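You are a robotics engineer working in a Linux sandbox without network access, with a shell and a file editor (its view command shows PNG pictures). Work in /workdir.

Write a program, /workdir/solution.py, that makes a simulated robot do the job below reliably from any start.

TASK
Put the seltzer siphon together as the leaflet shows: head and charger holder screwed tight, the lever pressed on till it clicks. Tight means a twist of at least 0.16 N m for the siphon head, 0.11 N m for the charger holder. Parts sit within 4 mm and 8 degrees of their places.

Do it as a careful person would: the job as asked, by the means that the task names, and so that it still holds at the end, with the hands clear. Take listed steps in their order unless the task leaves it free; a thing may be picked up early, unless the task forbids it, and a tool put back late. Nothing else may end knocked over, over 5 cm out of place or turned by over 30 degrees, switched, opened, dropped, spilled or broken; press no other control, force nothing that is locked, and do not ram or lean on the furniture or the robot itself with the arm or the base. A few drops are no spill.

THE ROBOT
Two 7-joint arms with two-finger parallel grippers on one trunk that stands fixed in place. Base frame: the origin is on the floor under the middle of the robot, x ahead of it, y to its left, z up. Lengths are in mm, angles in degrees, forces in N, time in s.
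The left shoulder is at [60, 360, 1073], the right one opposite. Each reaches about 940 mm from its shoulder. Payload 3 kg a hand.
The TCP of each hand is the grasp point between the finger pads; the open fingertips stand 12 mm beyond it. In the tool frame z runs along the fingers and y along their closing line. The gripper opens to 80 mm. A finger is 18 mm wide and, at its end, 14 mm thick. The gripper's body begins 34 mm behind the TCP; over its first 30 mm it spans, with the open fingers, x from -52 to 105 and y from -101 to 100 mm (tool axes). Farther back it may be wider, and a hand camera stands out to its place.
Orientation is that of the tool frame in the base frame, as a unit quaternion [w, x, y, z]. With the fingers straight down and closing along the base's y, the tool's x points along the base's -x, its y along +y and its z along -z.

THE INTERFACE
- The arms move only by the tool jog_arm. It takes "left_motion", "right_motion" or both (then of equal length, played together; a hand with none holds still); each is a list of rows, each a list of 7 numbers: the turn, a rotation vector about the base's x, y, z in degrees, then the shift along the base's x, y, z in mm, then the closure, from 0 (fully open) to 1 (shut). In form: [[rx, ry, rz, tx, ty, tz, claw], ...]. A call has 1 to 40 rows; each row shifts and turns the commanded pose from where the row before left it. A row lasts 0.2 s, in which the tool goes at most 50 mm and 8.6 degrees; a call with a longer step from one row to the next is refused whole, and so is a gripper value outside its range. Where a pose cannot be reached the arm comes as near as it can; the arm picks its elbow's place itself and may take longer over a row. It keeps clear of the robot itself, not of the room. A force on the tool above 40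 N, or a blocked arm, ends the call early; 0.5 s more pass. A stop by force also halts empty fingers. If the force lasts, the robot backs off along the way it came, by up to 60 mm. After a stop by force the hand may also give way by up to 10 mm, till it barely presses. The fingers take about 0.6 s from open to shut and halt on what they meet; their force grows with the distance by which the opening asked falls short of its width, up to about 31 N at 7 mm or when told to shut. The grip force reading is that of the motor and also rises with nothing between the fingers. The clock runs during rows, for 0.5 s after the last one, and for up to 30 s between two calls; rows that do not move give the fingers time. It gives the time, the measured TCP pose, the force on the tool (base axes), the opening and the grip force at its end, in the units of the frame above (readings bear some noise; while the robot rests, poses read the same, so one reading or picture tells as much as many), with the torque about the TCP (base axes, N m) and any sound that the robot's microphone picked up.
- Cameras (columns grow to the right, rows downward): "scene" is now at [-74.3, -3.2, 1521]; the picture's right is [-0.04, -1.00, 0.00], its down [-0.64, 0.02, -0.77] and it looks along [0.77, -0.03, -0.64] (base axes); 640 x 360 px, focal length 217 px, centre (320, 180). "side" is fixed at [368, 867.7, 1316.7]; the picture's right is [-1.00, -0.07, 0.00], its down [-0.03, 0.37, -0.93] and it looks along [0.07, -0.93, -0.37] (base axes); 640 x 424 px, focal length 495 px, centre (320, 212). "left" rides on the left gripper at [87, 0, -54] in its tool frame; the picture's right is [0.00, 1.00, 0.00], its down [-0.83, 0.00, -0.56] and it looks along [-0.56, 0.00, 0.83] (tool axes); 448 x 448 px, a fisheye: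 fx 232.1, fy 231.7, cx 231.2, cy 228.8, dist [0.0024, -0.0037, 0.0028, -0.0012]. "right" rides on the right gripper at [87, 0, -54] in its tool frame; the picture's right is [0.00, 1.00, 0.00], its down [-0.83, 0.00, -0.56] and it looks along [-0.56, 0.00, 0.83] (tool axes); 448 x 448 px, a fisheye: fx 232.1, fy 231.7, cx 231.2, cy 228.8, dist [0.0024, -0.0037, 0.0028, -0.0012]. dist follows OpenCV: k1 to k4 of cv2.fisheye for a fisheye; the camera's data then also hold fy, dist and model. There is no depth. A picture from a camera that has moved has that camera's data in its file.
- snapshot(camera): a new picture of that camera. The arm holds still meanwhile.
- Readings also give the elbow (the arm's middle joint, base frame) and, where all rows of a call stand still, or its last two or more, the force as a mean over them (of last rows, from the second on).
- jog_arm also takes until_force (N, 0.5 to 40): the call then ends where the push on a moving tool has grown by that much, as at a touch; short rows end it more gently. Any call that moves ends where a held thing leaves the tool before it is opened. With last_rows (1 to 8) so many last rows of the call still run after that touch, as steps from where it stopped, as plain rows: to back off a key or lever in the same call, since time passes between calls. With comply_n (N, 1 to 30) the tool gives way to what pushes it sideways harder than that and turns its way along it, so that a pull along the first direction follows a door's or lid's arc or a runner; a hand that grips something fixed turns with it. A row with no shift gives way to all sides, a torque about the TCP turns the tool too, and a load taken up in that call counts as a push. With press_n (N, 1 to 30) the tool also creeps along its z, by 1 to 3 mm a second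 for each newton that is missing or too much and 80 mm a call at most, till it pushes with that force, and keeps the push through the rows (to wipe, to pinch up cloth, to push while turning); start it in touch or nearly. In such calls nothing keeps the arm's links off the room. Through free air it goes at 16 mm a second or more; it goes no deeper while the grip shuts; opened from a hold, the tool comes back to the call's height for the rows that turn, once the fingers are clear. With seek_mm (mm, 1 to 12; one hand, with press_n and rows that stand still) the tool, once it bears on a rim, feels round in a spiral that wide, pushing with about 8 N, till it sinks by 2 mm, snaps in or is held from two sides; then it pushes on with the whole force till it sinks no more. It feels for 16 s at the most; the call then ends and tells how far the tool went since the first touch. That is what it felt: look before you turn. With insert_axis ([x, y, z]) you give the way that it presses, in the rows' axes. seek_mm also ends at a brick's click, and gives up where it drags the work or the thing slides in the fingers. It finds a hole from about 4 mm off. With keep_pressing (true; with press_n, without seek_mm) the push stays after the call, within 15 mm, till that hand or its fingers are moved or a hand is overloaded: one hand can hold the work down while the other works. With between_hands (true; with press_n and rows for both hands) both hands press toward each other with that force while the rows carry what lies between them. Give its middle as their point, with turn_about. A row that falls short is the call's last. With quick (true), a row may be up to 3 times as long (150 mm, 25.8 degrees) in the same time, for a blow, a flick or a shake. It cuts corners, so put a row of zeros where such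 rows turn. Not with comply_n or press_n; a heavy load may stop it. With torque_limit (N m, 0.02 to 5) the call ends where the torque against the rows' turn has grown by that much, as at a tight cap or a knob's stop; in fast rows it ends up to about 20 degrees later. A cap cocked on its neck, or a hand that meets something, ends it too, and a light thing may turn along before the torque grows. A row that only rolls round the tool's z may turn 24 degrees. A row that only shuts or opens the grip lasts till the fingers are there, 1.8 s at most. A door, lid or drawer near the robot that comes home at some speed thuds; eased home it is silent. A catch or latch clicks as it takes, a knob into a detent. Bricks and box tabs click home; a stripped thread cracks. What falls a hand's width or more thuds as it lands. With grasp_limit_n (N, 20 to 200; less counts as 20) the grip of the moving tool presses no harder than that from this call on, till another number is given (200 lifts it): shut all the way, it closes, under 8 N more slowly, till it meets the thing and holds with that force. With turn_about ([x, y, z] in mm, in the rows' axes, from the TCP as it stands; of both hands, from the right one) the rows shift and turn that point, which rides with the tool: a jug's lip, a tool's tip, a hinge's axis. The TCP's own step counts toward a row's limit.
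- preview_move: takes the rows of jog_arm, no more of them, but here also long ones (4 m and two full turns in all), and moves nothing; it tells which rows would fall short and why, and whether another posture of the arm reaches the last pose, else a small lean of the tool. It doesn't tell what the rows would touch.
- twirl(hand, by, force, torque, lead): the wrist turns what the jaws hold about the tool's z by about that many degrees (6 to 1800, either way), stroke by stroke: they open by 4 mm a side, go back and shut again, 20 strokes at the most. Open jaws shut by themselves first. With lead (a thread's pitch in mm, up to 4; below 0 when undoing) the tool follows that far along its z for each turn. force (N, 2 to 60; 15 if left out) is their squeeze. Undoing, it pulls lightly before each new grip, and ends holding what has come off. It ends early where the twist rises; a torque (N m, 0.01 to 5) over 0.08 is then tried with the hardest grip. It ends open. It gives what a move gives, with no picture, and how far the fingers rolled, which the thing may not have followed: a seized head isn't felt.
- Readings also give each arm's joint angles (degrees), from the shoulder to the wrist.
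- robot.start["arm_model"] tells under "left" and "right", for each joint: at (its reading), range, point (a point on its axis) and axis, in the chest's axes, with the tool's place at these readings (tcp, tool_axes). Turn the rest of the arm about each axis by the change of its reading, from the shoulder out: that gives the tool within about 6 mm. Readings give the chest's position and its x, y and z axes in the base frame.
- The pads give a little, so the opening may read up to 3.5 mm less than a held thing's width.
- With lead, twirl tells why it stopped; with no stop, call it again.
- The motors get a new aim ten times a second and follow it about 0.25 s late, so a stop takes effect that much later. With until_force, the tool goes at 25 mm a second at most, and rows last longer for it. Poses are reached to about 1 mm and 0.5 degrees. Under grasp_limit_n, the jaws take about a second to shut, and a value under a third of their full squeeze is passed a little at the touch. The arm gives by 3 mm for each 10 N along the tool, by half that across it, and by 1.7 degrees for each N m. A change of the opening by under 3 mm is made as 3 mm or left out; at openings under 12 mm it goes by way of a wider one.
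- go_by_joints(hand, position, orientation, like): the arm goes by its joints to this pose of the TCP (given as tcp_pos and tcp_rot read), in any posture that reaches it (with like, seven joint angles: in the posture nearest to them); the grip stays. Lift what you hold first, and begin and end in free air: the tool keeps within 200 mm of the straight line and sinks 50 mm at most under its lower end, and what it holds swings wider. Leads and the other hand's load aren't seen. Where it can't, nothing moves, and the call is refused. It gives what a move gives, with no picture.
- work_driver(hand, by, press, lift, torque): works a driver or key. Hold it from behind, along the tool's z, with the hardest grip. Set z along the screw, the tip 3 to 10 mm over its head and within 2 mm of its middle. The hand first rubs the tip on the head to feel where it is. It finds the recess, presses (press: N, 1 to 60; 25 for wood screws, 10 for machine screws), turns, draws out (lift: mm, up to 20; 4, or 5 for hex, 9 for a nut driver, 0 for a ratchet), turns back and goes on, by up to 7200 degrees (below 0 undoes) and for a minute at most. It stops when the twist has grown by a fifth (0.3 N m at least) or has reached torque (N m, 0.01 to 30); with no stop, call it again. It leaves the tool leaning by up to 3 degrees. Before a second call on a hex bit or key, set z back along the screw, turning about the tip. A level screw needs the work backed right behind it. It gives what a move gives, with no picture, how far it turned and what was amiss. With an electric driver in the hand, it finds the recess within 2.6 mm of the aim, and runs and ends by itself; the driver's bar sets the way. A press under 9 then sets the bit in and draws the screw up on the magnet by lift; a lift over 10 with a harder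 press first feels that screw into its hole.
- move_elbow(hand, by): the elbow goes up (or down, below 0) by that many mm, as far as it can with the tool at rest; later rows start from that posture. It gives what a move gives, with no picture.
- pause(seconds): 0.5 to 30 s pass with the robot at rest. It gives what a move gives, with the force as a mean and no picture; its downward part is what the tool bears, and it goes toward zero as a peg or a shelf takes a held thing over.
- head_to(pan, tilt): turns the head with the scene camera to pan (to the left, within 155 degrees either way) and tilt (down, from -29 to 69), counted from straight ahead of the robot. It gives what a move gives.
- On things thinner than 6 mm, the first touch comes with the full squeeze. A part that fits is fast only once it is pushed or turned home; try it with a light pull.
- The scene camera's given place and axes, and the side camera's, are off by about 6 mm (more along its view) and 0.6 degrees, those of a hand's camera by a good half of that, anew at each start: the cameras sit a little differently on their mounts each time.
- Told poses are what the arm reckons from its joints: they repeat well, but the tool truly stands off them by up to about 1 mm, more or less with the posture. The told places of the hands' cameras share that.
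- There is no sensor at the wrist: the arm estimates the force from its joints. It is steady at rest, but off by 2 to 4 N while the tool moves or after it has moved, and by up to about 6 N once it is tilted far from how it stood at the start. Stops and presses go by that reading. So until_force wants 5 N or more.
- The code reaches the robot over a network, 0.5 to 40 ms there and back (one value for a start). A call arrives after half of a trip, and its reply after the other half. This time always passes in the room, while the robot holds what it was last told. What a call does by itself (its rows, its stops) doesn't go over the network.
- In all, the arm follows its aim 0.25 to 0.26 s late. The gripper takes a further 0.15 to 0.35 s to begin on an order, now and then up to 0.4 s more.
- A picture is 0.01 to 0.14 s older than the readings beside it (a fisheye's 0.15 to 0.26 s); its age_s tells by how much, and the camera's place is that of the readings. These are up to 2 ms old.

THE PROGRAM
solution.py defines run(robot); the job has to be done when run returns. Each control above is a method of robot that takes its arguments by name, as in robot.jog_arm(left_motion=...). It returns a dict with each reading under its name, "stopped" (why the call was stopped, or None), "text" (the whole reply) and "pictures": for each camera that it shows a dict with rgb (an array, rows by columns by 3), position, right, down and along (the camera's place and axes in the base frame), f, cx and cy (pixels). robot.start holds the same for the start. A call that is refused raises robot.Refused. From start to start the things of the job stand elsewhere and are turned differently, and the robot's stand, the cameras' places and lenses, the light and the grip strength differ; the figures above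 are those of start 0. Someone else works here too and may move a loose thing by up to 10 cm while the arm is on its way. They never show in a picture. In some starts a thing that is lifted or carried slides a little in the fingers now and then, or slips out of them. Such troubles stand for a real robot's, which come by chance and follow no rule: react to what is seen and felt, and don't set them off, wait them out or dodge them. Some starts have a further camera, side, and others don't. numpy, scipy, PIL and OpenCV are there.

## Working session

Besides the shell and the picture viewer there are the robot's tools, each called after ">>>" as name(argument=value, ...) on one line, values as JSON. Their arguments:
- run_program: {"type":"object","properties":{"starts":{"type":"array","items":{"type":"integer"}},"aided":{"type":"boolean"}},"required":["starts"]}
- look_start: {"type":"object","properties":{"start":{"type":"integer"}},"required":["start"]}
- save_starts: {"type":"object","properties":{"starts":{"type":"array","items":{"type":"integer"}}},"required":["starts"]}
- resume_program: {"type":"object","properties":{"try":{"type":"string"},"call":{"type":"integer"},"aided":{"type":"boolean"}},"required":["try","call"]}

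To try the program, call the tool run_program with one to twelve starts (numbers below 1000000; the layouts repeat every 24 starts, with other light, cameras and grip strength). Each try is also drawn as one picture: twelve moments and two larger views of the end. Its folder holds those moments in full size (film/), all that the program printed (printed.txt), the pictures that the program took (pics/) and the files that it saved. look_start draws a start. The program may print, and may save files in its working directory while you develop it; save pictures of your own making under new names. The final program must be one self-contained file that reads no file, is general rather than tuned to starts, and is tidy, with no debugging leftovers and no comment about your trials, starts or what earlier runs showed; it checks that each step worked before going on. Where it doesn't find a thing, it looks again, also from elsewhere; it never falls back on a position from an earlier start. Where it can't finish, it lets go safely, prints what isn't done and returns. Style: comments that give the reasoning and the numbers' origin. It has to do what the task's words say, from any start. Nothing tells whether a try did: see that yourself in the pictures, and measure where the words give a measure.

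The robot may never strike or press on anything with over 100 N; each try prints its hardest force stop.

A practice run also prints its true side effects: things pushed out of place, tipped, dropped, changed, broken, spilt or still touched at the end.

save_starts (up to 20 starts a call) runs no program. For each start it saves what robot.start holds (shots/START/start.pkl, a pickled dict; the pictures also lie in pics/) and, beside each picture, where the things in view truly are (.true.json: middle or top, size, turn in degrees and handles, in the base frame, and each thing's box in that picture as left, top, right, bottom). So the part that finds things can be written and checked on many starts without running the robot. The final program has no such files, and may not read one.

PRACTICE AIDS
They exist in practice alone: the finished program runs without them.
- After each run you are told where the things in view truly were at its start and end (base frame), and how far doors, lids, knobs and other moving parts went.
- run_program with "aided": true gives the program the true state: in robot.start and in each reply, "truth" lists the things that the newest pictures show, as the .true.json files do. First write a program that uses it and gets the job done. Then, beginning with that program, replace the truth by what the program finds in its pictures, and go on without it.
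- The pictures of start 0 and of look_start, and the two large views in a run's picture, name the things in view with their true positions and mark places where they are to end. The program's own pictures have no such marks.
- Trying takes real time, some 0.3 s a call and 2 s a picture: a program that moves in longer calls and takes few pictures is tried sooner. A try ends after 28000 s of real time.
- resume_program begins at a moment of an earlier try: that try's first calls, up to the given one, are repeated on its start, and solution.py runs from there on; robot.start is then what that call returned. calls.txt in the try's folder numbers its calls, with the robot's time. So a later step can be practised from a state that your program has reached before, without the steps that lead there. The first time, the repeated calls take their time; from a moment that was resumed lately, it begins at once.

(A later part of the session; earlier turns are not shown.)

```bash
cd /workdir; cat src/g_job.py
```

```text
# ---------------------------------------------------------------------------- handling the parts

class Grip(NamedTuple):
    """A way to take a part. Point and lines are in the part's own frame."""
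    point: tuple  # what comes between the pads
    depth: float  # how far that is beyond the TCP; the pads end at 12
    width: float  # what the opening then reads
    lines: tuple  # the directions in which the jaws may close
    tilts: tuple  # how far the hand may lean, about that direction
    spare: float = 22.0  # how much wider the jaws open
    final: bool = True  # whether it can put the part on, or only bring it within better reach

    @property
    def opening(self):
        return min(self.width + self.spare, 80)


STEEP, LEANING = (0, 12, -12), (0, 12, -12, 24, -24, 35, -35)
SLANTED = LEANING + (45, -45, 55, -55)
# From the side, with 10 mm between camera and bench and between gripper and spout.
HOLD = Grip((0, 0, 99), 6, 61.4, AROUND, (75,))
# Each part is taken as deeply as its seat allows, so that it can slide a little and still be held.
GRIPS = {
    "bottle": [HOLD, Grip((0, 0, 168), 2, 34.7, AROUND, LEANING)],
    "sleeve": [Grip((0, 0, 40), 4, 25.3, AROUND, SLANTED, spare=26),  # under the flange
               Grip((0, 0, 11), 5, 25.3, AROUND, SLANTED, final=False),
               Grip((0, 0, 29.5), 3, 59, ENDWISE, LEANING, spare=12, final=False)],
    "seal": [Grip((0, 0, 2.5), 1, 31.9, AROUND, STEEP),
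             Grip((0, 0, 2.5), 6, 31.9, level(*range(0, 360, 12)), LEANING, spare=12, final=False),
             Grip((0, 0, 2.5), 6, 5, ENDWISE, SLANTED, final=False)],
    # By the stub, to push it home. The corners of leaning fingers have to clear the flange.
    "tube": [Grip((0, 0, 174), 3, 11.2, AROUND, STEEP),
             Grip((0, 0, 174), 6, 11.2, AROUND, SLANTED[len(STEEP):]),
             *(Grip((0, 0, z), 6, 7.5, AROUND, SLANTED, spare=12, final=False)
               for z in (130, 95, 60))],
    "head": [Grip((0, 0, 29.5), 3, 45.9, level(43, 137, 223, 317), LEANING),  # past its spout
             Grip((0, 0, 8), 5, 47.8, AROUND, SLANTED, final=False),
             Grip((0, SOCKET, 34), 3, 23.8, level(0, 180), SLANTED, final=False),
             Grip((38, 0, 37), 4, 8.2, level(90, 270), SLANTED, final=False)],
    "lever": [Grip((0, 0, 8), 6, 18.3, level(90, 270), LEANING),
              Grip((-21, 0, 6), 8, 61.5, level(0, 180), SLANTED, spare=12, final=False),
              Grip((-24, 0, 5.5), 8, 9.4, ENDWISE, LEANING, final=False)],
    "charger": [Grip((0, 0, 44), 3, 17.4, AROUND, SLANTED),
                Grip((0, 0, 33), 6, 17.4, AROUND, LEANING, spare=12, final=False),
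                Grip((0, 0, 32.5), 5, 65, ENDWISE, LEANING, spare=12, final=False)],
    "holder": [Grip((0, 0, 37), 3.5, 31.3, AROUND, SLANTED),
               Grip((0, 0, 30), 7, 31.3, AROUND, LEANING, spare=10, final=False),
               Grip((0, 0, 11), 5, 31.3, AROUND, SLANTED, spare=12, final=False),
               # End to end, and off the axis, since a finger would fit into the bore.
               *(Grip((0, y, 28.5), 3.5, 57, ENDWISE, LEANING, spare=12, final=False)
                 for y in (9, -9))],
}
FINAL_GRIPS = {name: [grip for grip in grips if grip.final] for name, grips in GRIPS.items()}
# For screwing the hand is upright, and on the holder the fingers go round above the lever.
SCREW_GRIPS = {"head": GRIPS["head"][0]._replace(tilts=(0,), point=(0, 0, 32)),
               "holder": GRIPS["holder"][0]._replace(tilts=(0,), point=(0, 0, 47))}


class Seat(NamedTuple):
    """Where and how a part goes on. Heights are counted from its place in the finished siphon."""
    base: str
    point: tuple  # that place, in the frame of the base
    stops: tuple  # the heights at which it is lined up, each 5 mm before a rim has to pass another
    entered: float  # it has to get this low to count as being on
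    rest: float = 0.0  # where it sits at first: on the start of its thread, if it has one
    rim: float = -np.inf  # the fingertips stop at this height, short of a rim below them


SEATS = {
    "sleeve": Seat("bottle", (0, 0, 123), (60,), 45, rim=59),  # it slides the rest of the way
    "seal": Seat("bottle", (0, 0, 182), (20,), 19, rim=1),
    "tube": Seat("seal", (0, 0, -155), (165,), 4),
    "head": Seat("bottle", (0, 0, 166), (44, 29), 9, rest=6.4),
    "lever": Seat("head", (0, 0, 54), (15,), 6),
    "charger": Seat("head", (0, SOCKET, 22), (33,), 10),
    "holder": Seat("head", (0, SOCKET, 37), (55, 18), 8, rest=4.3),
}
CLEAR = 20.0  # a part arrives this far above its first stop, in case it has slid on the way
TOUCH = 7.0  # N: the least that stands out from the force reading's error
PUSH = 31.0  # N: push fits take 25 at the most


class Plan(NamedTuple):
    cost: float = np.inf
    hand: str = None
    grip: Grip = None
    grasp: np.ndarray = None  # the tool's pose in the part's frame
    place: np.ndarray = None


COST = operator.attrgetter("cost")


def slant(tools):
    """The cost of leaning: a hand that points straight down is the most exact."""
    tilt = np.degrees(np.arccos(np.clip(-tools[..., 2, 2], -1, 1)))
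    return (tilt / 30) ** 2 + (np.maximum(tilt - 60, 0) / 5) ** 2


def stretch(points):
    """The cost of working over these points. Straight down, a hand reaches out by 770 mm."""
    far = np.max([length((points - SHOULDERS[hand])[:, :2]) for hand in HANDS], 0)
    return (np.maximum(far - 690, 0) / 30) ** 2


def tip_height(tools, opening):
    corners = [(x, side * (opening / 2 + 12), 12, 1) for x in (9, -9) for side in (1, -1)]
    return (tools[..., 2, :] @ np.transpose(corners)).min(-1)


def off_bench(tools, grip):
    """The lift, if any, that keeps the fingertips a millimetre over the bench."""
    return np.maximum(TABLE + 1 - tip_height(tools, grip.opening), 0)


def grasps(grip, pose):
    """The tool poses that take a part, which has this pose, with this grip."""
    lines, axis, tools = np.array(grip.lines) @ pose[:3, :3].T, pose[:3, 2], []
    if grip.lines is AROUND and 10 < lean(pose) < 170:
        # A hand that is rolled about a lying part holds it less deeply, but reaches farther.
        lines = [turn(*roll * axis)[:3, :3] @ np.cross(axis, way * UP) for way in (1, -1)
                 for roll in ((0,) if grip.final else (0, 20, -20))]
    for line, tilt in itertools.product(lines, grip.tilts):
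        slope = math.degrees(math.atan2(line[2], length(line[:2])))
        if abs(slope) < 22:
            jaws = shift(*carried(pose, grip.point)) @ turn(z=heading(line) - 90) @ turn(x=slope)
            tool = turn(y=180 - tilt) @ shift(z=-grip.depth)
            tools.append(jaws @ shift(z=off_bench(jaws @ tool, grip) / jaws[2, 2]) @ tool)
    return np.reshape(tools, (-1, 4, 4))


def approach(grip, tools):
    """From where the hand comes to a grasp: from above the glasses (88 mm), or from the side."""
    if grip is HOLD:
        return -60 * unit(tools[..., :3, 2] * (1, 1, 0))
    return np.maximum(TABLE + 108 - tools[..., 2, 3:], 45) * UP


def hover(name):
    """How high a thing is carried over the bench. If the bottle slips, it has to land upright."""
    return 8 if name == "bottle" else 15


def all_round(pose, step=20):
    """The pose, turned to all sides about the vertical through its origin."""
    there = shift(*pose[:3, 3])
    return np.array([there @ turn(z=yaw) @ inverse(there) @ pose for yaw in range(0, 360, step)])


def tipped(name, rest, pose):
    """A way to rest, tipped toward the pose. Let go like that, the part ends the turn by itself.

    Head and lever right themselves from 36 degrees, and return to a side from 30.
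    """
    axis = unit(np.cross(rest[:3, :3] @ pose[2, :3], UP))
    return grounded(name, turn(*(30 if lean(rest) < 1 else 20) * axis) @ rest)


class Handling(Bench):
    """Takes parts up and sets them down."""

    def __init__(self, robot):
        super().__init__(robot)
        # For each hand: the move that gets it clear of what it is at, and how it grips.
        self.retreats, self.grips = dict.fromkeys(HANDS), dict.fromkeys(HANDS, HOLD)
        self.mishaps = []  # the grips and tool poses of grasps that didn't work out

    def group(self, name):
        return self.siphon if name == "bottle" else [self.things[name]]

    def where(self, name):
        body = self.things[name]
        return self.pose(body.hand) @ body.pose if body.hand else body.pose

    def supports(self, body):
        return [other for other in self.standing(body) if other.covers(body.middle)]

    @contextlib.contextmanager
    def without(self, bodies):
        """For planning with things that will be elsewhere by then."""
        known = self.things
        self.things = {name: body for name, body in known.items() if body not in bodies}
        yield
        self.things = known

    def picks(self, group, grips):
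        """The ways to take the group by its first body, the best one first."""
        pose, picks = group[0].pose, []
        for hand, grip in itertools.product(HANDS, grips):
            tools = grasps(grip, pose)
            costs = slant(tools) + self.rate(hand, tools, grip.opening,
                                             group + self.supports(group[0]), approach(grip, tools))
            depths = ((carried(pose, grip.point) - tools[:, :3, 3]) * tools[:, :3, 2]).sum(1)
            # The pads' very ends hold badly, and so do jaws that aren't level.
            costs += 4 * ramp(depths, 10.5, 12.5) + 3 * ramp(abs(tools[:, 2, 1]), 0.2, 0.35)
            # Under the spout a hand may have room enough, but no way up.
            raised = np.hstack([placed_balls(shift(z=z) @ tools, hand_balls(grip.opening))
                                for z in (130, 175, 220)])
            costs += 15 * (gaps(raised, cloud(self.standing(*group))) < 5)
            for failed in (tool for its, tool in self.mishaps if its is grip and len(tools)):
                costs += (8 * ramp(length(turn_between(failed, tools)), 50, 0)
                          + 4 * (abs(tools[:, 2, 2] - failed[2, 2]) < 0.01))
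            picks += [Plan(cost, hand, grip, inverse(pose) @ tool)
                      for cost, tool in zip(costs, tools) if cost < np.inf]
        return sorted(picks, key=COST)

    def plan(self, name, pose, grips, places, lift, aim=(), extra=0.0):
        """The best way to take a part from the pose to one of the places, coming from above."""
        group, best, tried = self.group(name), Plan(), set()
        there = [Body(body.shape, pose @ inverse(group[0].pose) @ body.pose) for body in group]
        extra = extra + length(turn_between(pose, places)) / 150  # turning it takes time
        # Where any turn of the part's axis will do, grasps that differ by such a turn end alike.
        telling = 2 if len(places) > 1 and max(map(lean, places)) < 1 else slice(3)
        with self.without(group):
            for pick in self.picks(there, grips):
                kind = (pick.hand, pick.grip, *pick.grasp[telling, :3].round(2).flat)
                if kind not in tried and not self.held(pick.hand):
                    tried.add(kind)
                    whole = self.placing(pick, places, lift, aim, extra, best.cost)
                    best = min(best, whole, key=COST)
        return best

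    def placing(self, pick, places, lift, aim=(), extra=0.0, to_beat=np.inf):
        """The plan, carried on to the best of the places."""
        # Where the fingertips get to the bench first, the part is let go that much too high.
        drops, places = off_bench(places @ pick.grasp, pick.grip), np.array(places)
        places[:, 2, 3] += drops
        tools, extra = places @ pick.grasp, extra + drops
        # With its camera toward its own shoulder the wrist has the most room to turn.
        outward = unit((tools[:, :3, 3] - SHOULDERS[pick.hand]) * (1, 1, 0))
        costs = pick.cost + extra + slant(tools) + (1 + (tools[:, :3, 0] * outward).sum(1)) / 2
        costs[(costs >= min(to_beat, BARRED)) | (abs(tools[:, 2, 1]) > 0.5)] = np.inf
        open_ = np.isfinite(costs)
        costs[open_] += self.rate(pick.hand, tools[open_], pick.grip.opening, aim, lift * UP)
        return pick._replace(cost=costs.min(), place=places[costs.argmin()])

    def close_on(self, name, hand, grip, grasp):
        """Brings the hand to the grasp and shuts it. A grasp that fails is avoided from then on."""
        body = self.things[name]
        try:
            self.reach_for(name, hand, grip, grasp)
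            self.grip(hand, 0)
            # The pads give, and most of all where only their tips reach a flat part.
            if not -5 < self.opening(hand) - grip.width < 2.8:
                raise Trouble(f"the fingers didn't close on the {name} as they should")
        except Trouble as trouble:
            if not isinstance(trouble, Gone) or self.refutals(body) > 1:  # else it has been moved
                self.mishaps.append((grip, body.pose @ grasp))
            raise

    def reach_for(self, name, hand, grip, grasp):
        """Looks at the thing from close by, then feels its way to the grasp."""
        body = self.things[name]
        aim = [body, *self.supports(body), *(self.siphon if name in self.built else ())]
        self.grips[hand], self.closure[hand] = grip, 1 - grip.opening / 80
        back = shift(*approach(grip, body.pose @ grasp))
        self.travel(hand, back @ body.pose @ grasp, aim, rest=2)
        self.confirm(name, hand)
        self.retreats[hand] = back
        self.slide(hand, back @ body.pose @ grasp)
        if self.slide(hand, body.pose @ grasp, 5, until_force=10, rest=1):
            raise Trouble(f"the hand met something on its way to the {name}")
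        if name not in self.built:
            self.refit(name, hand)  # a loose part may be moved up to the last moment
        self.slide(hand, body.pose @ grasp)
        if self.short_of(hand, body.pose @ grasp) > 3:
            raise Trouble(f"the hand can't get to the {name}")

    def take(self, name, plan):
        self.close_on(name, plan.hand, plan.grip, plan.grasp)
        self.grasps[plan.hand], change = plan.grasp, inverse(self.things[name].pose @ plan.grasp)
        for body in self.group(name):
            body.pose, body.hand = change @ body.pose, plan.hand

    def has_hold(self, hand):
        """Fingers that have lost their part are shut, or on their way there with no force."""
        squeezing = self.opening(hand) > 3 and self.now[hand + "_grip_force"] > 5
        return squeezing and bool(self.held(hand))

    def check_hold(self, hand):
        if not self.has_hold(hand):
            raise Trouble("the part has slipped out of the fingers")

    def lift(self, name, plan):
        """Takes the part and lifts it clear of what it stood in or on."""
        body = self.things[name]
        top = cloud(self.supports(body))[:, 2].max(initial=TABLE) if name != "bottle" else TABLE
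        height = top - cloud([body])[:, 2].min() + hover(name)
        self.take(name, plan)
< truncated lines 291-551 >
...   self.line_up(name, hand, 1, aside)
            if lower(name, hand):
                return
            self.rise(hand, stops[0] + CLEAR - self.height(name), 8, rest=2)
        raise Trouble(f"the {name} doesn't go down to its seat")

    def lay_on(self, name, hand):
        """Lowers the part gently. Like the two pushes, it tells whether the part has entered."""
        room = tip_height(self.pose(hand), self.opening(hand)) - self.seat(name)[2, 3]
        self.sink(hand, np.clip(room - SEATS[name].rim, 1, self.height(name) + overshoot(TOUCH)))
        return self.height(name) < SEATS[name].entered

    def push_tube(self, name, hand):
        """Pushes the tube through the seal in one go, and draws both to the bottle's middle.

        Where the seal lay far to a side, only a second push gets the tube into the sleeve.
        """
        for _ in range(2):
            self.sink(hand, self.height(name) + overshoot(PUSH), PUSH)
            stub = carried(self.where(name), SHAPES[name].top)
            self.slide(hand, shift(*self.seat("seal")[:2, 3] - stub[:2]) @ self.pose(hand), 2)
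            if self.height(name) < SEATS[name].entered:
                self.things["seal"].pose = self.seat("seal")
                return True
        return False

    def push_lever(self, name, hand):
        """Sets the lever on its pin and looks before it pushes: a miss could upset the siphon."""
        self.sink(hand, self.height(name) - 3)  # to just short of the catch
        self.sight(hand, self.things[name])
        pose = self.where(name)
        x, y, z = (pose - self.seat(name))[:3, 3]
        if math.hypot(x, y) > 2.5 or z > SEATS[name].entered or lean(pose) > 8:
            return False
        self.sink(hand, z + overshoot(PUSH), PUSH)
        if not self.clicked:
            self.rise(hand, 2)  # the tips may have slid down to the head, and would drag it along
        return True

    def bring(self, name):
        """Takes the part to its seat and lets go of it. Returns the hand, which is above it."""
        hand, body, stop = self.fetch(name), self.things[name], SEATS[name].stops[0]
        self.watch(OTHER[hand], self.seat(name)[:3, 3] + stop * UP, self.height(name))
        above, self.heard = self.pose(hand), ""
        try:
            self.insert(name, hand)
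        finally:
            self.retreats[hand] = shift(z=(above - self.pose(hand))[2, 3])
        self.retreats[hand] = shift(*-50 * self.pose(hand)[:3, 2])
        self.let_go(hand)
        body.pose = shift(z=SEATS[name].rest) @ self.seat(name, body.pose)
        return hand

    def press_lever(self, hand):
        """Presses on the hub with the shut fingertips, harder than the pads could hold it.

        Left loose on its pin the lever swings to a side, and the click makes it fast.
        So the fingertips first bear on it lightly and turn it straight.
        """
        lever, aim = self.things["lever"], [self.things["lever"], *self.siphon]
        tools = all_round(tool_pose(carried(lever.pose, lever.shape.top + (15 + 12) * UP)))
        costs = self.rate(hand, tools, 0, aim) + length(turn_between(self.pose(hand), tools)) / 90
        costs += 4 * ramp(tools[:, :3, 0] @ lever.pose[:3, 0], 0.2, 0.8)  # its bar would be hidden
        self.closure[hand] = 1.0
        self.travel_to_best(hand, tools, costs, aim)
        self.retreats[hand] = shift(z=45)
        self.sink(hand, 15 + overshoot(TOUCH))
        self.jog(hand, [], rest=5, press_n=TOUCH)
        for looks in range(4):
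            self.make_out("lever", self.sight(hand))
            askew = turn_between(self.seat("lever"), lever.pose)[2]
            if abs(askew) < 2 + looks:
                break
            self.slide(hand, self.pose(hand) @ turn(z=askew), swing=1, rest=2, press_n=TOUCH)
            lever.pose = self.seat("lever")
        else:
            raise Trouble("the lever can't be turned straight")
        self.sink(hand, overshoot(PUSH), PUSH + 2 - TOUCH)
        self.draw_back(hand)
        self.grip(hand, 80)
        if not self.clicked:
            raise Trouble("the lever didn't click")

    def make_out(self, name, pictures):
        """Fits a part that is on the siphon to the pictures."""
        body, most = self.things[name], 0.0
        others = self.standing(body)
        spread = [11, 11, 1, 0, 0, 0] if name == "seal" else [2, 2, 4, 0, 0, 14 * (name == "lever")]
        swinging = name == "lever" and name not in self.built and not self.clicked
        for pose in all_round(body.pose) if swinging else [body.pose]:
            guess = Body(body.shape, pose)
            search(pictures, lambda _, guess=guess: [guess], Play([guess], spread), others, 1500)
            top = shift(*carried(guess.pose, body.shape.top))
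            fit(pictures, [guess], [Play([guess], [2, 2, 2, 1, 1, 3], top)], others, (3, 2))
            score = agreement(pictures, guess, others)
            if score > most:
                body.pose, most = guess.pose, score
            if most > SURE:
                break
        if most < STILL_THERE or name == "sleeve" and not flange_shows(pictures[0], body):
            if name not in self.built:
                del self.things[name]
            raise Gone(f"the {name} isn't to be seen on the siphon")

    def sits(self, name, pictures, height=0.0):
        """Whether the pictures show the part on its seat, at this height.

        A fit holds a part more exactly than a picture tells, so it is then taken to be right
        there. Only the seal lies loose, and may be off to a side.
        """
        self.make_out(name, pictures)
        body, point = self.things[name], SHAPES[name].top
        due = shift(z=height) @ self.seat(name, body.pose)
        if name == "seal":
            due[:2, 3] = body.pose[:2, 3]
        x, y, z = carried(body.pose, point) - carried(due, point)
        if math.hypot(x, y, max(z, 0)) > 3.8 or length(turn_between(due, body.pose)) > 7:
            return False
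        body.pose = due
        return True

    def view(self, name):
        """Pictures of the part's seat from two sides; of the sleeve's, the first is from above."""
        top = carried(self.seat(name), SHAPES[name].top)
        if name == "sleeve":
            self.travel("left", tool_pose((*top[:2], LOOKOUT), -60), rest=2)
        else:
            self.watch("left", top)
        self.watch("right", top)
        return self.sight("left")

    def in_seat(self, name):
        """Looks whether a part has fallen into its seat, which the survey can hardly tell."""
        pictures, rest, known = self.view(name), SEATS[name].rest, dict(self.things)
        self.park_both()
        body = self.things[name] = Body(SHAPES[name], shift(z=rest) @ self.seat(name))
        if name == "head":
            body.pose = turned_head(body.pose, pictures, [])
            self.sits(name, pictures, rest)
            # What is behind an empty seat can pass for a slim part, though hardly from two sides.
            if name not in ("tube", "charger") or agreement(pictures, body, self.standing()) > 0.52:
                return True
        self.things = known
        return False

    def put(self, name):
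        rest, hand = SEATS[name].rest, "left"
        # After a trouble the part may be there already. A lever that has clicked has to stay,
        # since a pull on it would lift the siphon.
        caught = name == "lever" and self.clicked
        if not (self.on_siphon(name) and (caught or self.sits(name, self.view(name), rest))):
            self.park_both()
            hand = self.bring(name)
        if name == "lever":
            if not self.clicked:
                self.press_lever(hand)
        elif not self.sits(name, self.sight(hand), rest):
            raise Trouble(f"the {name} doesn't sit in its place")
        self.built.append(name)
        for hidden in {"head": ("sleeve", "seal", "tube"), "holder": ("charger",)}.get(name, ()):
            del self.things[hidden]

    @property
    def clicked(self):
        return "snap" in self.heard or "click" in self.heard

    def screw(self, name):
        """One hand holds the bottle and the other turns the part, stroke by stroke."""
        bottle = self.things["bottle"]
        if self.hold_for(name, bottle.pose).cost == np.inf:
            self.make_room("bottle", staying=np.inf)
        hold = self.hold_for(name, bottle.pose)
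        if hold.cost == np.inf:
            raise Trouble("the bottle can't be held where it stands")
        self.close_on("bottle", hold.hand, HOLD, hold.grasp)
        for _ in range(7):
            twist = self.stroke(name, OTHER[hold.hand])
            if twist > TIGHT:
                break
        else:
            raise Trouble(f"the {name} doesn't get tight")
        print(f"The {name} is tight: {twist:.2f} N m after {self.turned[name]:.0f} degrees.")
        self.park(OTHER[hold.hand])
        self.let_go(hold.hand)

    def twist(self, hand):
        """The twist between the two hands, counted against clockwise turning."""
        return (self.now[hand + "_moment"][2] - self.now[OTHER[hand] + "_moment"][2]) / 2

    def roll(self, name, hand, by, step, **options):
        """Turns the gripped part clockwise, by step a row. Returns why it stopped."""
        before, body = self.pose(hand), self.things[name]
        stopped = self.slide(hand, before @ turn(z=by), swing=step, **options)
        done = -turn_between(before, self.pose(hand))[2]
        self.turned[name] += done
        lead = min(done / THREAD * SEATS[name].rest, self.height(name))
        body.pose = body.pose @ turn(z=-done) @ shift(z=-lead)
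        return stopped

    def stroke(self, name, hand):
        """Grips the part, turns it by 190 degrees at most and lets go. Returns the twist met."""
        grip, pose = SCREW_GRIPS[name], self.things[name].pose
        self.close_on(name, hand, grip, inverse(pose) @ stroke_poses(name, hand, pose)[0])
        idle = borne = self.twist(hand)
        for _ in range(2):
            # The stop comes 0.25 s late, so the end of the thread is met slowly.
            step = 6 if self.turned[name] + 95 < THREAD - 45 else 2.4
            if self.roll(name, hand, 95, step, press_n=4, torque_limit=0.42):
                for _ in range(6):  # a stop takes the load off, and may be the reading's noise
                    self.roll(name, hand, 1.5, 1, rest=2)
                    borne = self.twist(hand)
                    if borne - idle > TIGHT + 0.1:
                        break
                break
        if borne == idle:
            self.rise(hand, 2)  # takes the push off, or the hand would drop as it opens
        self.grip(hand, grip.opening)
        # The reading's error depends on the posture, so the twist is what goes on letting go.
        met = min(borne - idle, borne - self.twist(hand))
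        self.draw_back(hand)
        return met

    def check(self, name):
        """Looks the siphon over from two sides: nothing may stand proud or askew."""
        pictures = self.view(name)
        for part in self.built[1:]:
            if part in self.things and not self.sits(part, pictures):
                raise Trouble(f"the {part} doesn't sit in its place")

    def free_hands(self, name, keeping):
        """Draws both hands back, the upper one first. The part is kept or laid down."""
        for hand in sorted(HANDS, key=lambda each: -self.pose(each)[2, 3]):
            load = [each for each in ("bottle", name) if self.things.get(each) in self.held(hand)]
            if self.has_hold(hand):
                self.draw_back(hand)
                if "bottle" in load:
                    self.put_aside("bottle")
            else:
                if load and self.retreats[hand] is None:
                    self.retreats[hand] = shift(*approach(self.grips[hand], self.pose(hand)))
                self.let_go(hand)
                if "bottle" in load:
                    self.rest_on_bench("bottle")
                elif load:
                    del self.things[name]
        self.park_both()
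        if any(map(self.held, HANDS)) and not keeping:
            self.put_aside(name)
            self.park_both()
            del self.things[name]  # it may lie otherwise than it seemed to in the fingers

    def recover(self, name, keeping):
        """Gets the hands clear and looks at the bench anew."""
        self.free_hands(name, keeping)
        missing = self.survey([name] if self.calibrated else LANDMARKS + LOOSE)
        self.vain_searches += name in missing or "bottle" in missing
        if "bottle" in missing:
            raise Trouble("the bottle is nowhere to be seen")
        # A weak match for a grey part may be no more than the glint of a glass.
        if name in missing or SIGNS[name][0] == GREY and self.scores[name] < SURE:
            if not self.in_seat(name) and name in missing:
                raise Trouble(f"the {name} is nowhere to be seen")
        if name != "bottle" and not self.on_siphon(name):
            self.make_room("bottle", staying=-6)

    def attempt(self, step, name):
        """Tries a step till it works: with a new look each time, a new grip every second time."""
        self.vain_searches = 0
        for tries in range(8):
            try:
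                if tries or name not in self.things:
                    self.recover(name, keeping=tries % 2)
                self.park_both()
                step(self, name)
                return True
            except (Trouble, self.robot.Refused) as trouble:
                print(f"{name}: {trouble}")
            if self.vain_searches > 2:
                break
        return False

    def leave(self, name):
        """Lays down what a hand still has and takes both hands away."""
        for _ in range(2):
            try:
                return self.free_hands(name, keeping=False)
            except (Trouble, self.robot.Refused) as trouble:
                print(f"The hands aren't clear: {trouble}")


STEPS = {
    "stand the body in the clear": (Job.make_room, "bottle"),
    "put the sleeve in": (Job.put, "sleeve"),
    "lay the seal on": (Job.put, "seal"),
    "push the riser tube in": (Job.put, "tube"),
    "set the head on": (Job.put, "head"),
    "screw the head tight": (Job.screw, "head"),
    "press the lever on": (Job.put, "lever"),
    "put the charger in": (Job.put, "charger"),
    "set the holder on": (Job.put, "holder"),
    "screw the holder tight": (Job.screw, "holder"),
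    "see that all sits in its place": (Job.check, "lever"),
}


def run(robot):
    job, to_do = Job(robot), list(STEPS)
    try:
        while to_do and job.attempt(*STEPS[to_do[0]]):
            to_do.pop(0)
    except Exception as error:  # whatever the reason, the hands have to let go
        print(f"Giving up: {error!r}")
    job.leave(STEPS[to_do[0]][1] if to_do else "bottle")
    print("Not done: " + "; ".join(to_do) if to_do else "The siphon is put together.")
```

```bash
cd /workdir; cp -r src dev/src_061; sed -n 283,555p src/g_job.py
```

```text
            raise Trouble("the part has slipped out of the fingers")

    def lift(self, name, plan):
        """Takes the part and lifts it clear of what it stood in or on."""
        body = self.things[name]
        top = cloud(self.supports(body))[:, 2].max(initial=TABLE) if name != "bottle" else TABLE
        height = top - cloud([body])[:, 2].min() + hover(name)
        self.take(name, plan)
        if self.rise(plan.hand, height, 10):
            raise Trouble(f"the {name} didn't come up")
        self.retreats[plan.hand] = None
        self.check_hold(plan.hand)

    def carry(self, name, place):
        """Takes a thing to this place at 150 mm a second; the tall bottle goes half as fast."""
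        body = self.things[name]
        self.travel(body.hand, place @ inverse(body.pose), step=15 if name == "bottle" else 30)
        self.check_hold(body.hand)

    def let_go(self, hand):
        """Opens the hand and draws it back. What it had stays where it is."""
        for body in self.held(hand):
            body.pose, body.hand = self.pose(hand) @ body.pose, None
        if self.closure[hand] == 1:
            self.grip(hand, max(self.grips[hand].opening, self.opening(hand) + 10))
        self.draw_back(hand)

    def draw_back(self, hand):
        back, self.retreats[hand] = self.retreats[hand], None
        if back is not None and self.slide(hand, back @ self.pose(hand), 12, rest=1):
            raise Trouble(f"the {hand} hand is caught")

    def sink(self, hand, by, force=TOUCH):
        """Straight down, ever more slowly, till the force is met. Tells whether it was."""
        shares = 1 - np.linspace(1, 0, np.clip(math.ceil(by / 1.5), 1, 40) + 1)[1:] ** 1.5
        return self.jog(hand, [shift(z=-by * share) @ self.pose(hand) for share in shares],
                        until_force=force)

    def set_down(self, name, plan):
        """Sets what the hand has down on the bench."""
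        hand, body = plan.hand, self.things[name]
        goal = plan.place @ inverse(body.pose)
        self.carry(name, shift(z=hover(name)) @ plan.place)
        self.retreats[hand] = shift(*approach(plan.grip, goal))
        if not self.sink(hand, hover(name) + 10):
            raise Trouble(f"the {name} found nothing to stand on")
        self.let_go(hand)
        if self.rest_on_bench(name) > 10 and name in self.survey([name]):
            raise Trouble(f"the {name} has rolled away")

    def rest_on_bench(self, name):
        """Takes a thing to have settled into the nearest way to rest. Returns by what angle."""
        pose = self.things[name].pose
        rest = max(RESTS[name], key=lambda each: each[2, :3] @ pose[2, :3])
        rest = turn(z=turn_between(rest, pose)[2]) @ rest
        change = shift(*(pose - rest)[:2, 3]) @ rest @ inverse(pose)
        for body in self.group(name):
            body.pose = change @ body.pose
        return lean(change)

    def spots(self, name, room):
        """Points of the bench, first the part's own, and their costs.

        The best ones have this much room around them and lie near to both arms, but not near
        the front edge, where a loose part may roll off.
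        """
        points = np.mgrid[self.edge + 60:800:20, -300:301:20, TABLE:TABLE + 1].reshape(3, -1).T
        points = np.vstack([(*self.where(name)[:2, 3], TABLE), points])
        costs = stretch(points) + 8 * ramp(points[:, 0] - self.edge, 160, 60)
        for body in self.standing(*self.group(name)):
            apart = cdist(points[:, :2], cloud([body])[:300, :2]).min(1)
            costs += (np.maximum(room - apart, 0) / 35) ** 2
            costs[1:][apart[1:] < 50] = np.inf
        apart = cdist(points[:, :2], self.strangers[:, :2]).min(1, initial=np.inf)
        return points, costs + (np.maximum(80 - apart, 0) / 15) ** 2

    def lay_bys(self, name):
        """The best spot to lay a thing down and two others, each turned to all sides.

        A spot behind the siphon costs more, since the thing would have to be lifted over that.
        """
        points, costs = self.spots(name, 170)
        passing = length(np.linspace(points[0], points, 8)[1:] - self.where("bottle")[:3, 3]).min(0)
        costs += length(points - points[0]) / 150 + 5 * ramp(passing, 110, 60) * (name != "bottle")
        costs[0] = np.inf
        for _ in range(3):
            point = points[costs.argmin()]
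            costs[length(points - point) < 120] = np.inf
            yield all_round(shift(*point[:2]), 45)

    def detour(self, name, seats, lift):
        """A plan to lay a part where, and turned so that, it can well be taken to be put on."""
        pose, best = self.things[name].pose, Plan()
        for spot in self.lay_bys(name):
            places, costs = [], []
            for rest in RESTS[name]:
                # Where that takes more than one move, the first is to get it nearer to upright,
                # or else to turn another side of it toward the hands.
                onward = 30 + lean(rest) / 3.5 - length(turn_between(pose, spot @ rest)) / 30
                if lean(rest) < 91:
                    onward = np.minimum(onward, [
                        self.plan(name, place, FINAL_GRIPS[name], seats, lift, self.siphon).cost
                        for place in spot @ rest])
                places += [*spot @ rest, *spot @ tipped(name, rest, pose)]
                costs += [*onward, *onward + 6]
            best = min(best, self.plan(name, pose, GRIPS[name], np.array(places), 15, extra=costs),
                       key=COST)
            if best.cost < 20:
                break
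        return best

    def holding(self, name):
        """The start of a plan for a thing that a hand has already."""
        body = self.things[name]
        return Plan(0, body.hand, self.grips[body.hand], inverse(body.pose))

    def put_aside(self, name):
        """Lays down what a hand has."""
        plan = min((self.placing(self.holding(name), spot @ rest, 15)
                    for spot in self.lay_bys(name) for rest in RESTS[name]), key=COST)
        if plan.cost == np.inf:
            raise Trouble(f"there is no room to lay the {name} down")
        self.set_down(name, plan)


# ---------------------------------------------------------------------------- the job

THREAD = 720.0  # both threads take two turns
TIGHT = 0.26  # N m: the larger of the twists asked for, and 0.1 for the reading's error
# Where a part is tried when it lands on a rim. The fits leave about 1 mm of play.
PECKS = [(0, 0), *1.6 * np.array(level(0, 120, 240, 60, 180, 300))[:, :2]]


def overshoot(force):
    """How much deeper a hand has to aim to meet this force: the arm yields 0.6 mm a newton."""
    return 0.6 * force + 3


def stroke_poses(name, hand, pose):
    """The tool's poses along the clockwise stroke that suits the wrist's span best."""
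    tools = grasps(SCREW_GRIPS[name], pose)
    middle = heading(pose[:3, 3] - SHOULDERS[hand]) - 45 * SIDE[hand]
    first = tools[abs(spots_of(tools, hand)[:, 3] - middle - 95).argmin()]
    return np.array([first @ turn(z=by) for by in np.linspace(0, 190, 7)])


class Job(Handling):
    def __init__(self, robot):
        super().__init__(robot)
        self.turned, self.vain_searches = {"head": 0.0, "holder": 0.0}, 0

    def hold_for(self, name, place):
        """The best way to hold the bottle at this place while the other hand screws the part."""
        seat, best = place @ inverse(self.things["bottle"].pose) @ self.seat(name), Plan()
        with self.without(self.siphon):
            holds = self.picks([Body(SHAPES["bottle"], place)], [HOLD])
        for hold in holds:
            if hold.cost < best.cost:
                arm, tool = self.arms[hold.hand], place @ hold.grasp
                holding = arm.balls(arm.reach(tool[None])[0][0], tool, HOLD.width)
                arm = self.arms[OTHER[hold.hand]]
                tools = stroke_poses(name, arm.hand, seat)
                tools = np.concatenate([tools, shift(z=45) @ tools])
                joints, cost = arm.reach(tools)
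                cost += jostling(arm.balls(joints, tools, SCREW_GRIPS[name].opening), holding)
                if hold.cost + cost.max() < min(best.cost, BARRED):
                    best = hold._replace(cost=hold.cost + cost.max())
        return best

    def blocking(self, name, points):
        """What it costs to take a part while the siphon stands at each of the points."""
        radius = 60 if SEATS[name].base == "head" else 31  # with the spout, or the bottle alone
        least = np.full(len(points), 30.0)
        with self.without(self.siphon):
            picks = self.picks([self.things[name]], GRIPS[name])
        for hand, grip in {(pick.hand, pick.grip) for pick in picks}:
            own = [pick for pick in picks if (pick.hand, pick.grip) == (hand, grip)]
            tools = self.things[name].pose @ np.array([pick.grasp for pick in own])
            arm = self.arms[hand]
            for pick, balls in zip(own, arm.balls(arm.reach(tools)[0], tools, grip.opening)):
                balls = balls[balls[:, 2] - balls[:, 3] < TABLE + 260]
                room = (cdist(points[:, :2], balls[:, :2]) - balls[:, 3]).min(1) - radius
                least = np.minimum(least, pick.cost + crowding(room) + 2 * (not grip.final))
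        return least

    def make_room(self, name, staying=0.0):
        """Moves the bottle, if need be, to where both hands can work on it and round it."""
        bottle = self.things[name]
        points, costs = self.spots(name, 100)
        costs += sum(self.blocking(part, points) for part in SEATS
                     if self.things.get(part) in self.standing(*self.siphon))
        costs[0] += staying
        costs[1:] += 3 + length(points[1:] - points[0]) / 200
        chosen = np.argsort(costs)[:12]
        places = np.array([shift(*points[n] - points[0]) @ bottle.pose for n in chosen])
        screwed = "holder" if "holder" in self.built else "head"
        costs = costs[chosen] + [self.hold_for(screwed, place).cost / 2 for place in places]
        if chosen[costs.argmin()] != 0:
            grips = GRIPS[name][:2 if len(self.built) == 1 else 1]  # the neck is free only at first
            turns = 1 if screwed == "holder" else 8  # the holder stands off the bottle's axis
            places = np.concatenate([all_round(place, 360 // turns) for place in places])
            plan = self.plan(name, bottle.pose, grips, places, 15, extra=np.repeat(costs, turns))
            if plan.cost == np.inf:
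                raise Trouble("the bottle can't be brought to a free place")
            self.lift(name, plan)
            self.set_down(name, plan)
            self.confirm(name, plan.hand)
            self.park(plan.hand)

    def seat(self, name, pose=None):
        """The part's place on the siphon. All but the lever keep the turn that they come with."""
        place = self.things[SEATS[name].base].pose @ shift(*SEATS[name].point)
        if name == "lever" or pose is None:
            return place
        return shift(*place[:3, 3]) @ turn(z=heading(pose[:3, 0]))

    def fetch(self, name):
        """Gets the part into a hand and over its seat. Returns that hand."""
        lift = SEATS[name].stops[0] + CLEAR
        for moves_left in (3, 2, 1, 0):
            body = self.things[name]
            seats = all_round(self.seat(name), 360 if name == "lever" else 20)
            plan = (self.placing(self.holding(name), seats, lift, self.siphon) if body.hand else
                    self.plan(name, body.pose, FINAL_GRIPS[name], seats, lift, self.siphon))
            if body.hand or plan.cost < 12 or not moves_left:
                break
            detour = self.detour(name, seats, lift)
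            if detour.cost + 3 >= plan.cost:
                break
            self.lift(name, detour)
            self.set_down(name, detour)
            self.park(detour.hand)
        if plan.cost == np.inf:
            if body.hand:
                self.put_aside(name)
            raise Trouble(f"no hand can put the {name} on")
        if not body.hand:
            self.lift(name, plan)
        self.carry(name, shift(z=lift) @ plan.place)
        return plan.hand

    def height(self, name):
        """How far the part is above its seat."""
        return self.where(name)[2, 3] - self.seat(name)[2, 3]

    def line_up(self, name, hand, within, aside=(0, 0)):
        """Looks and corrects till the part hangs straight over its seat."""
        body = self.things[name]
        for looks in range(5):
            self.check_hold(hand)
            self.sight(hand, body)
            pose = self.where(name)
            goal = shift(*aside, self.height(name)) @ self.seat(name, pose)
            if self.slide(hand, goal @ inverse(body.pose), 5, 2):
                break
            if length(goal[:3, 3] - pose[:3, 3]) < within + 0.3 * looks:
                return
        raise Trouble(f"the {name} can't be lined up")

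    def insert(self, name, hand):
        """Lines the part up and lowers it, a little to a side each time that it lands on a rim."""
        stops = SEATS[name].stops
        lower = {"tube": self.push_tube, "lever": self.push_lever}.get(name, self.lay_on)
        for aside in PECKS:
            for stop in stops:
                self.line_up(name, hand, 5)
                if self.rise(hand, stop - self.height(name), 4, until_force=8, rest=2):
                    raise Trouble(f"the {name} met something above its seat")
            self.line_up(name, hand, 1, aside)
            if lower(name, hand):
                return
            self.rise(hand, stops[0] + CLEAR - self.height(name), 8, rest=2)
        raise Trouble(f"the {name} doesn't go down to its seat")
```

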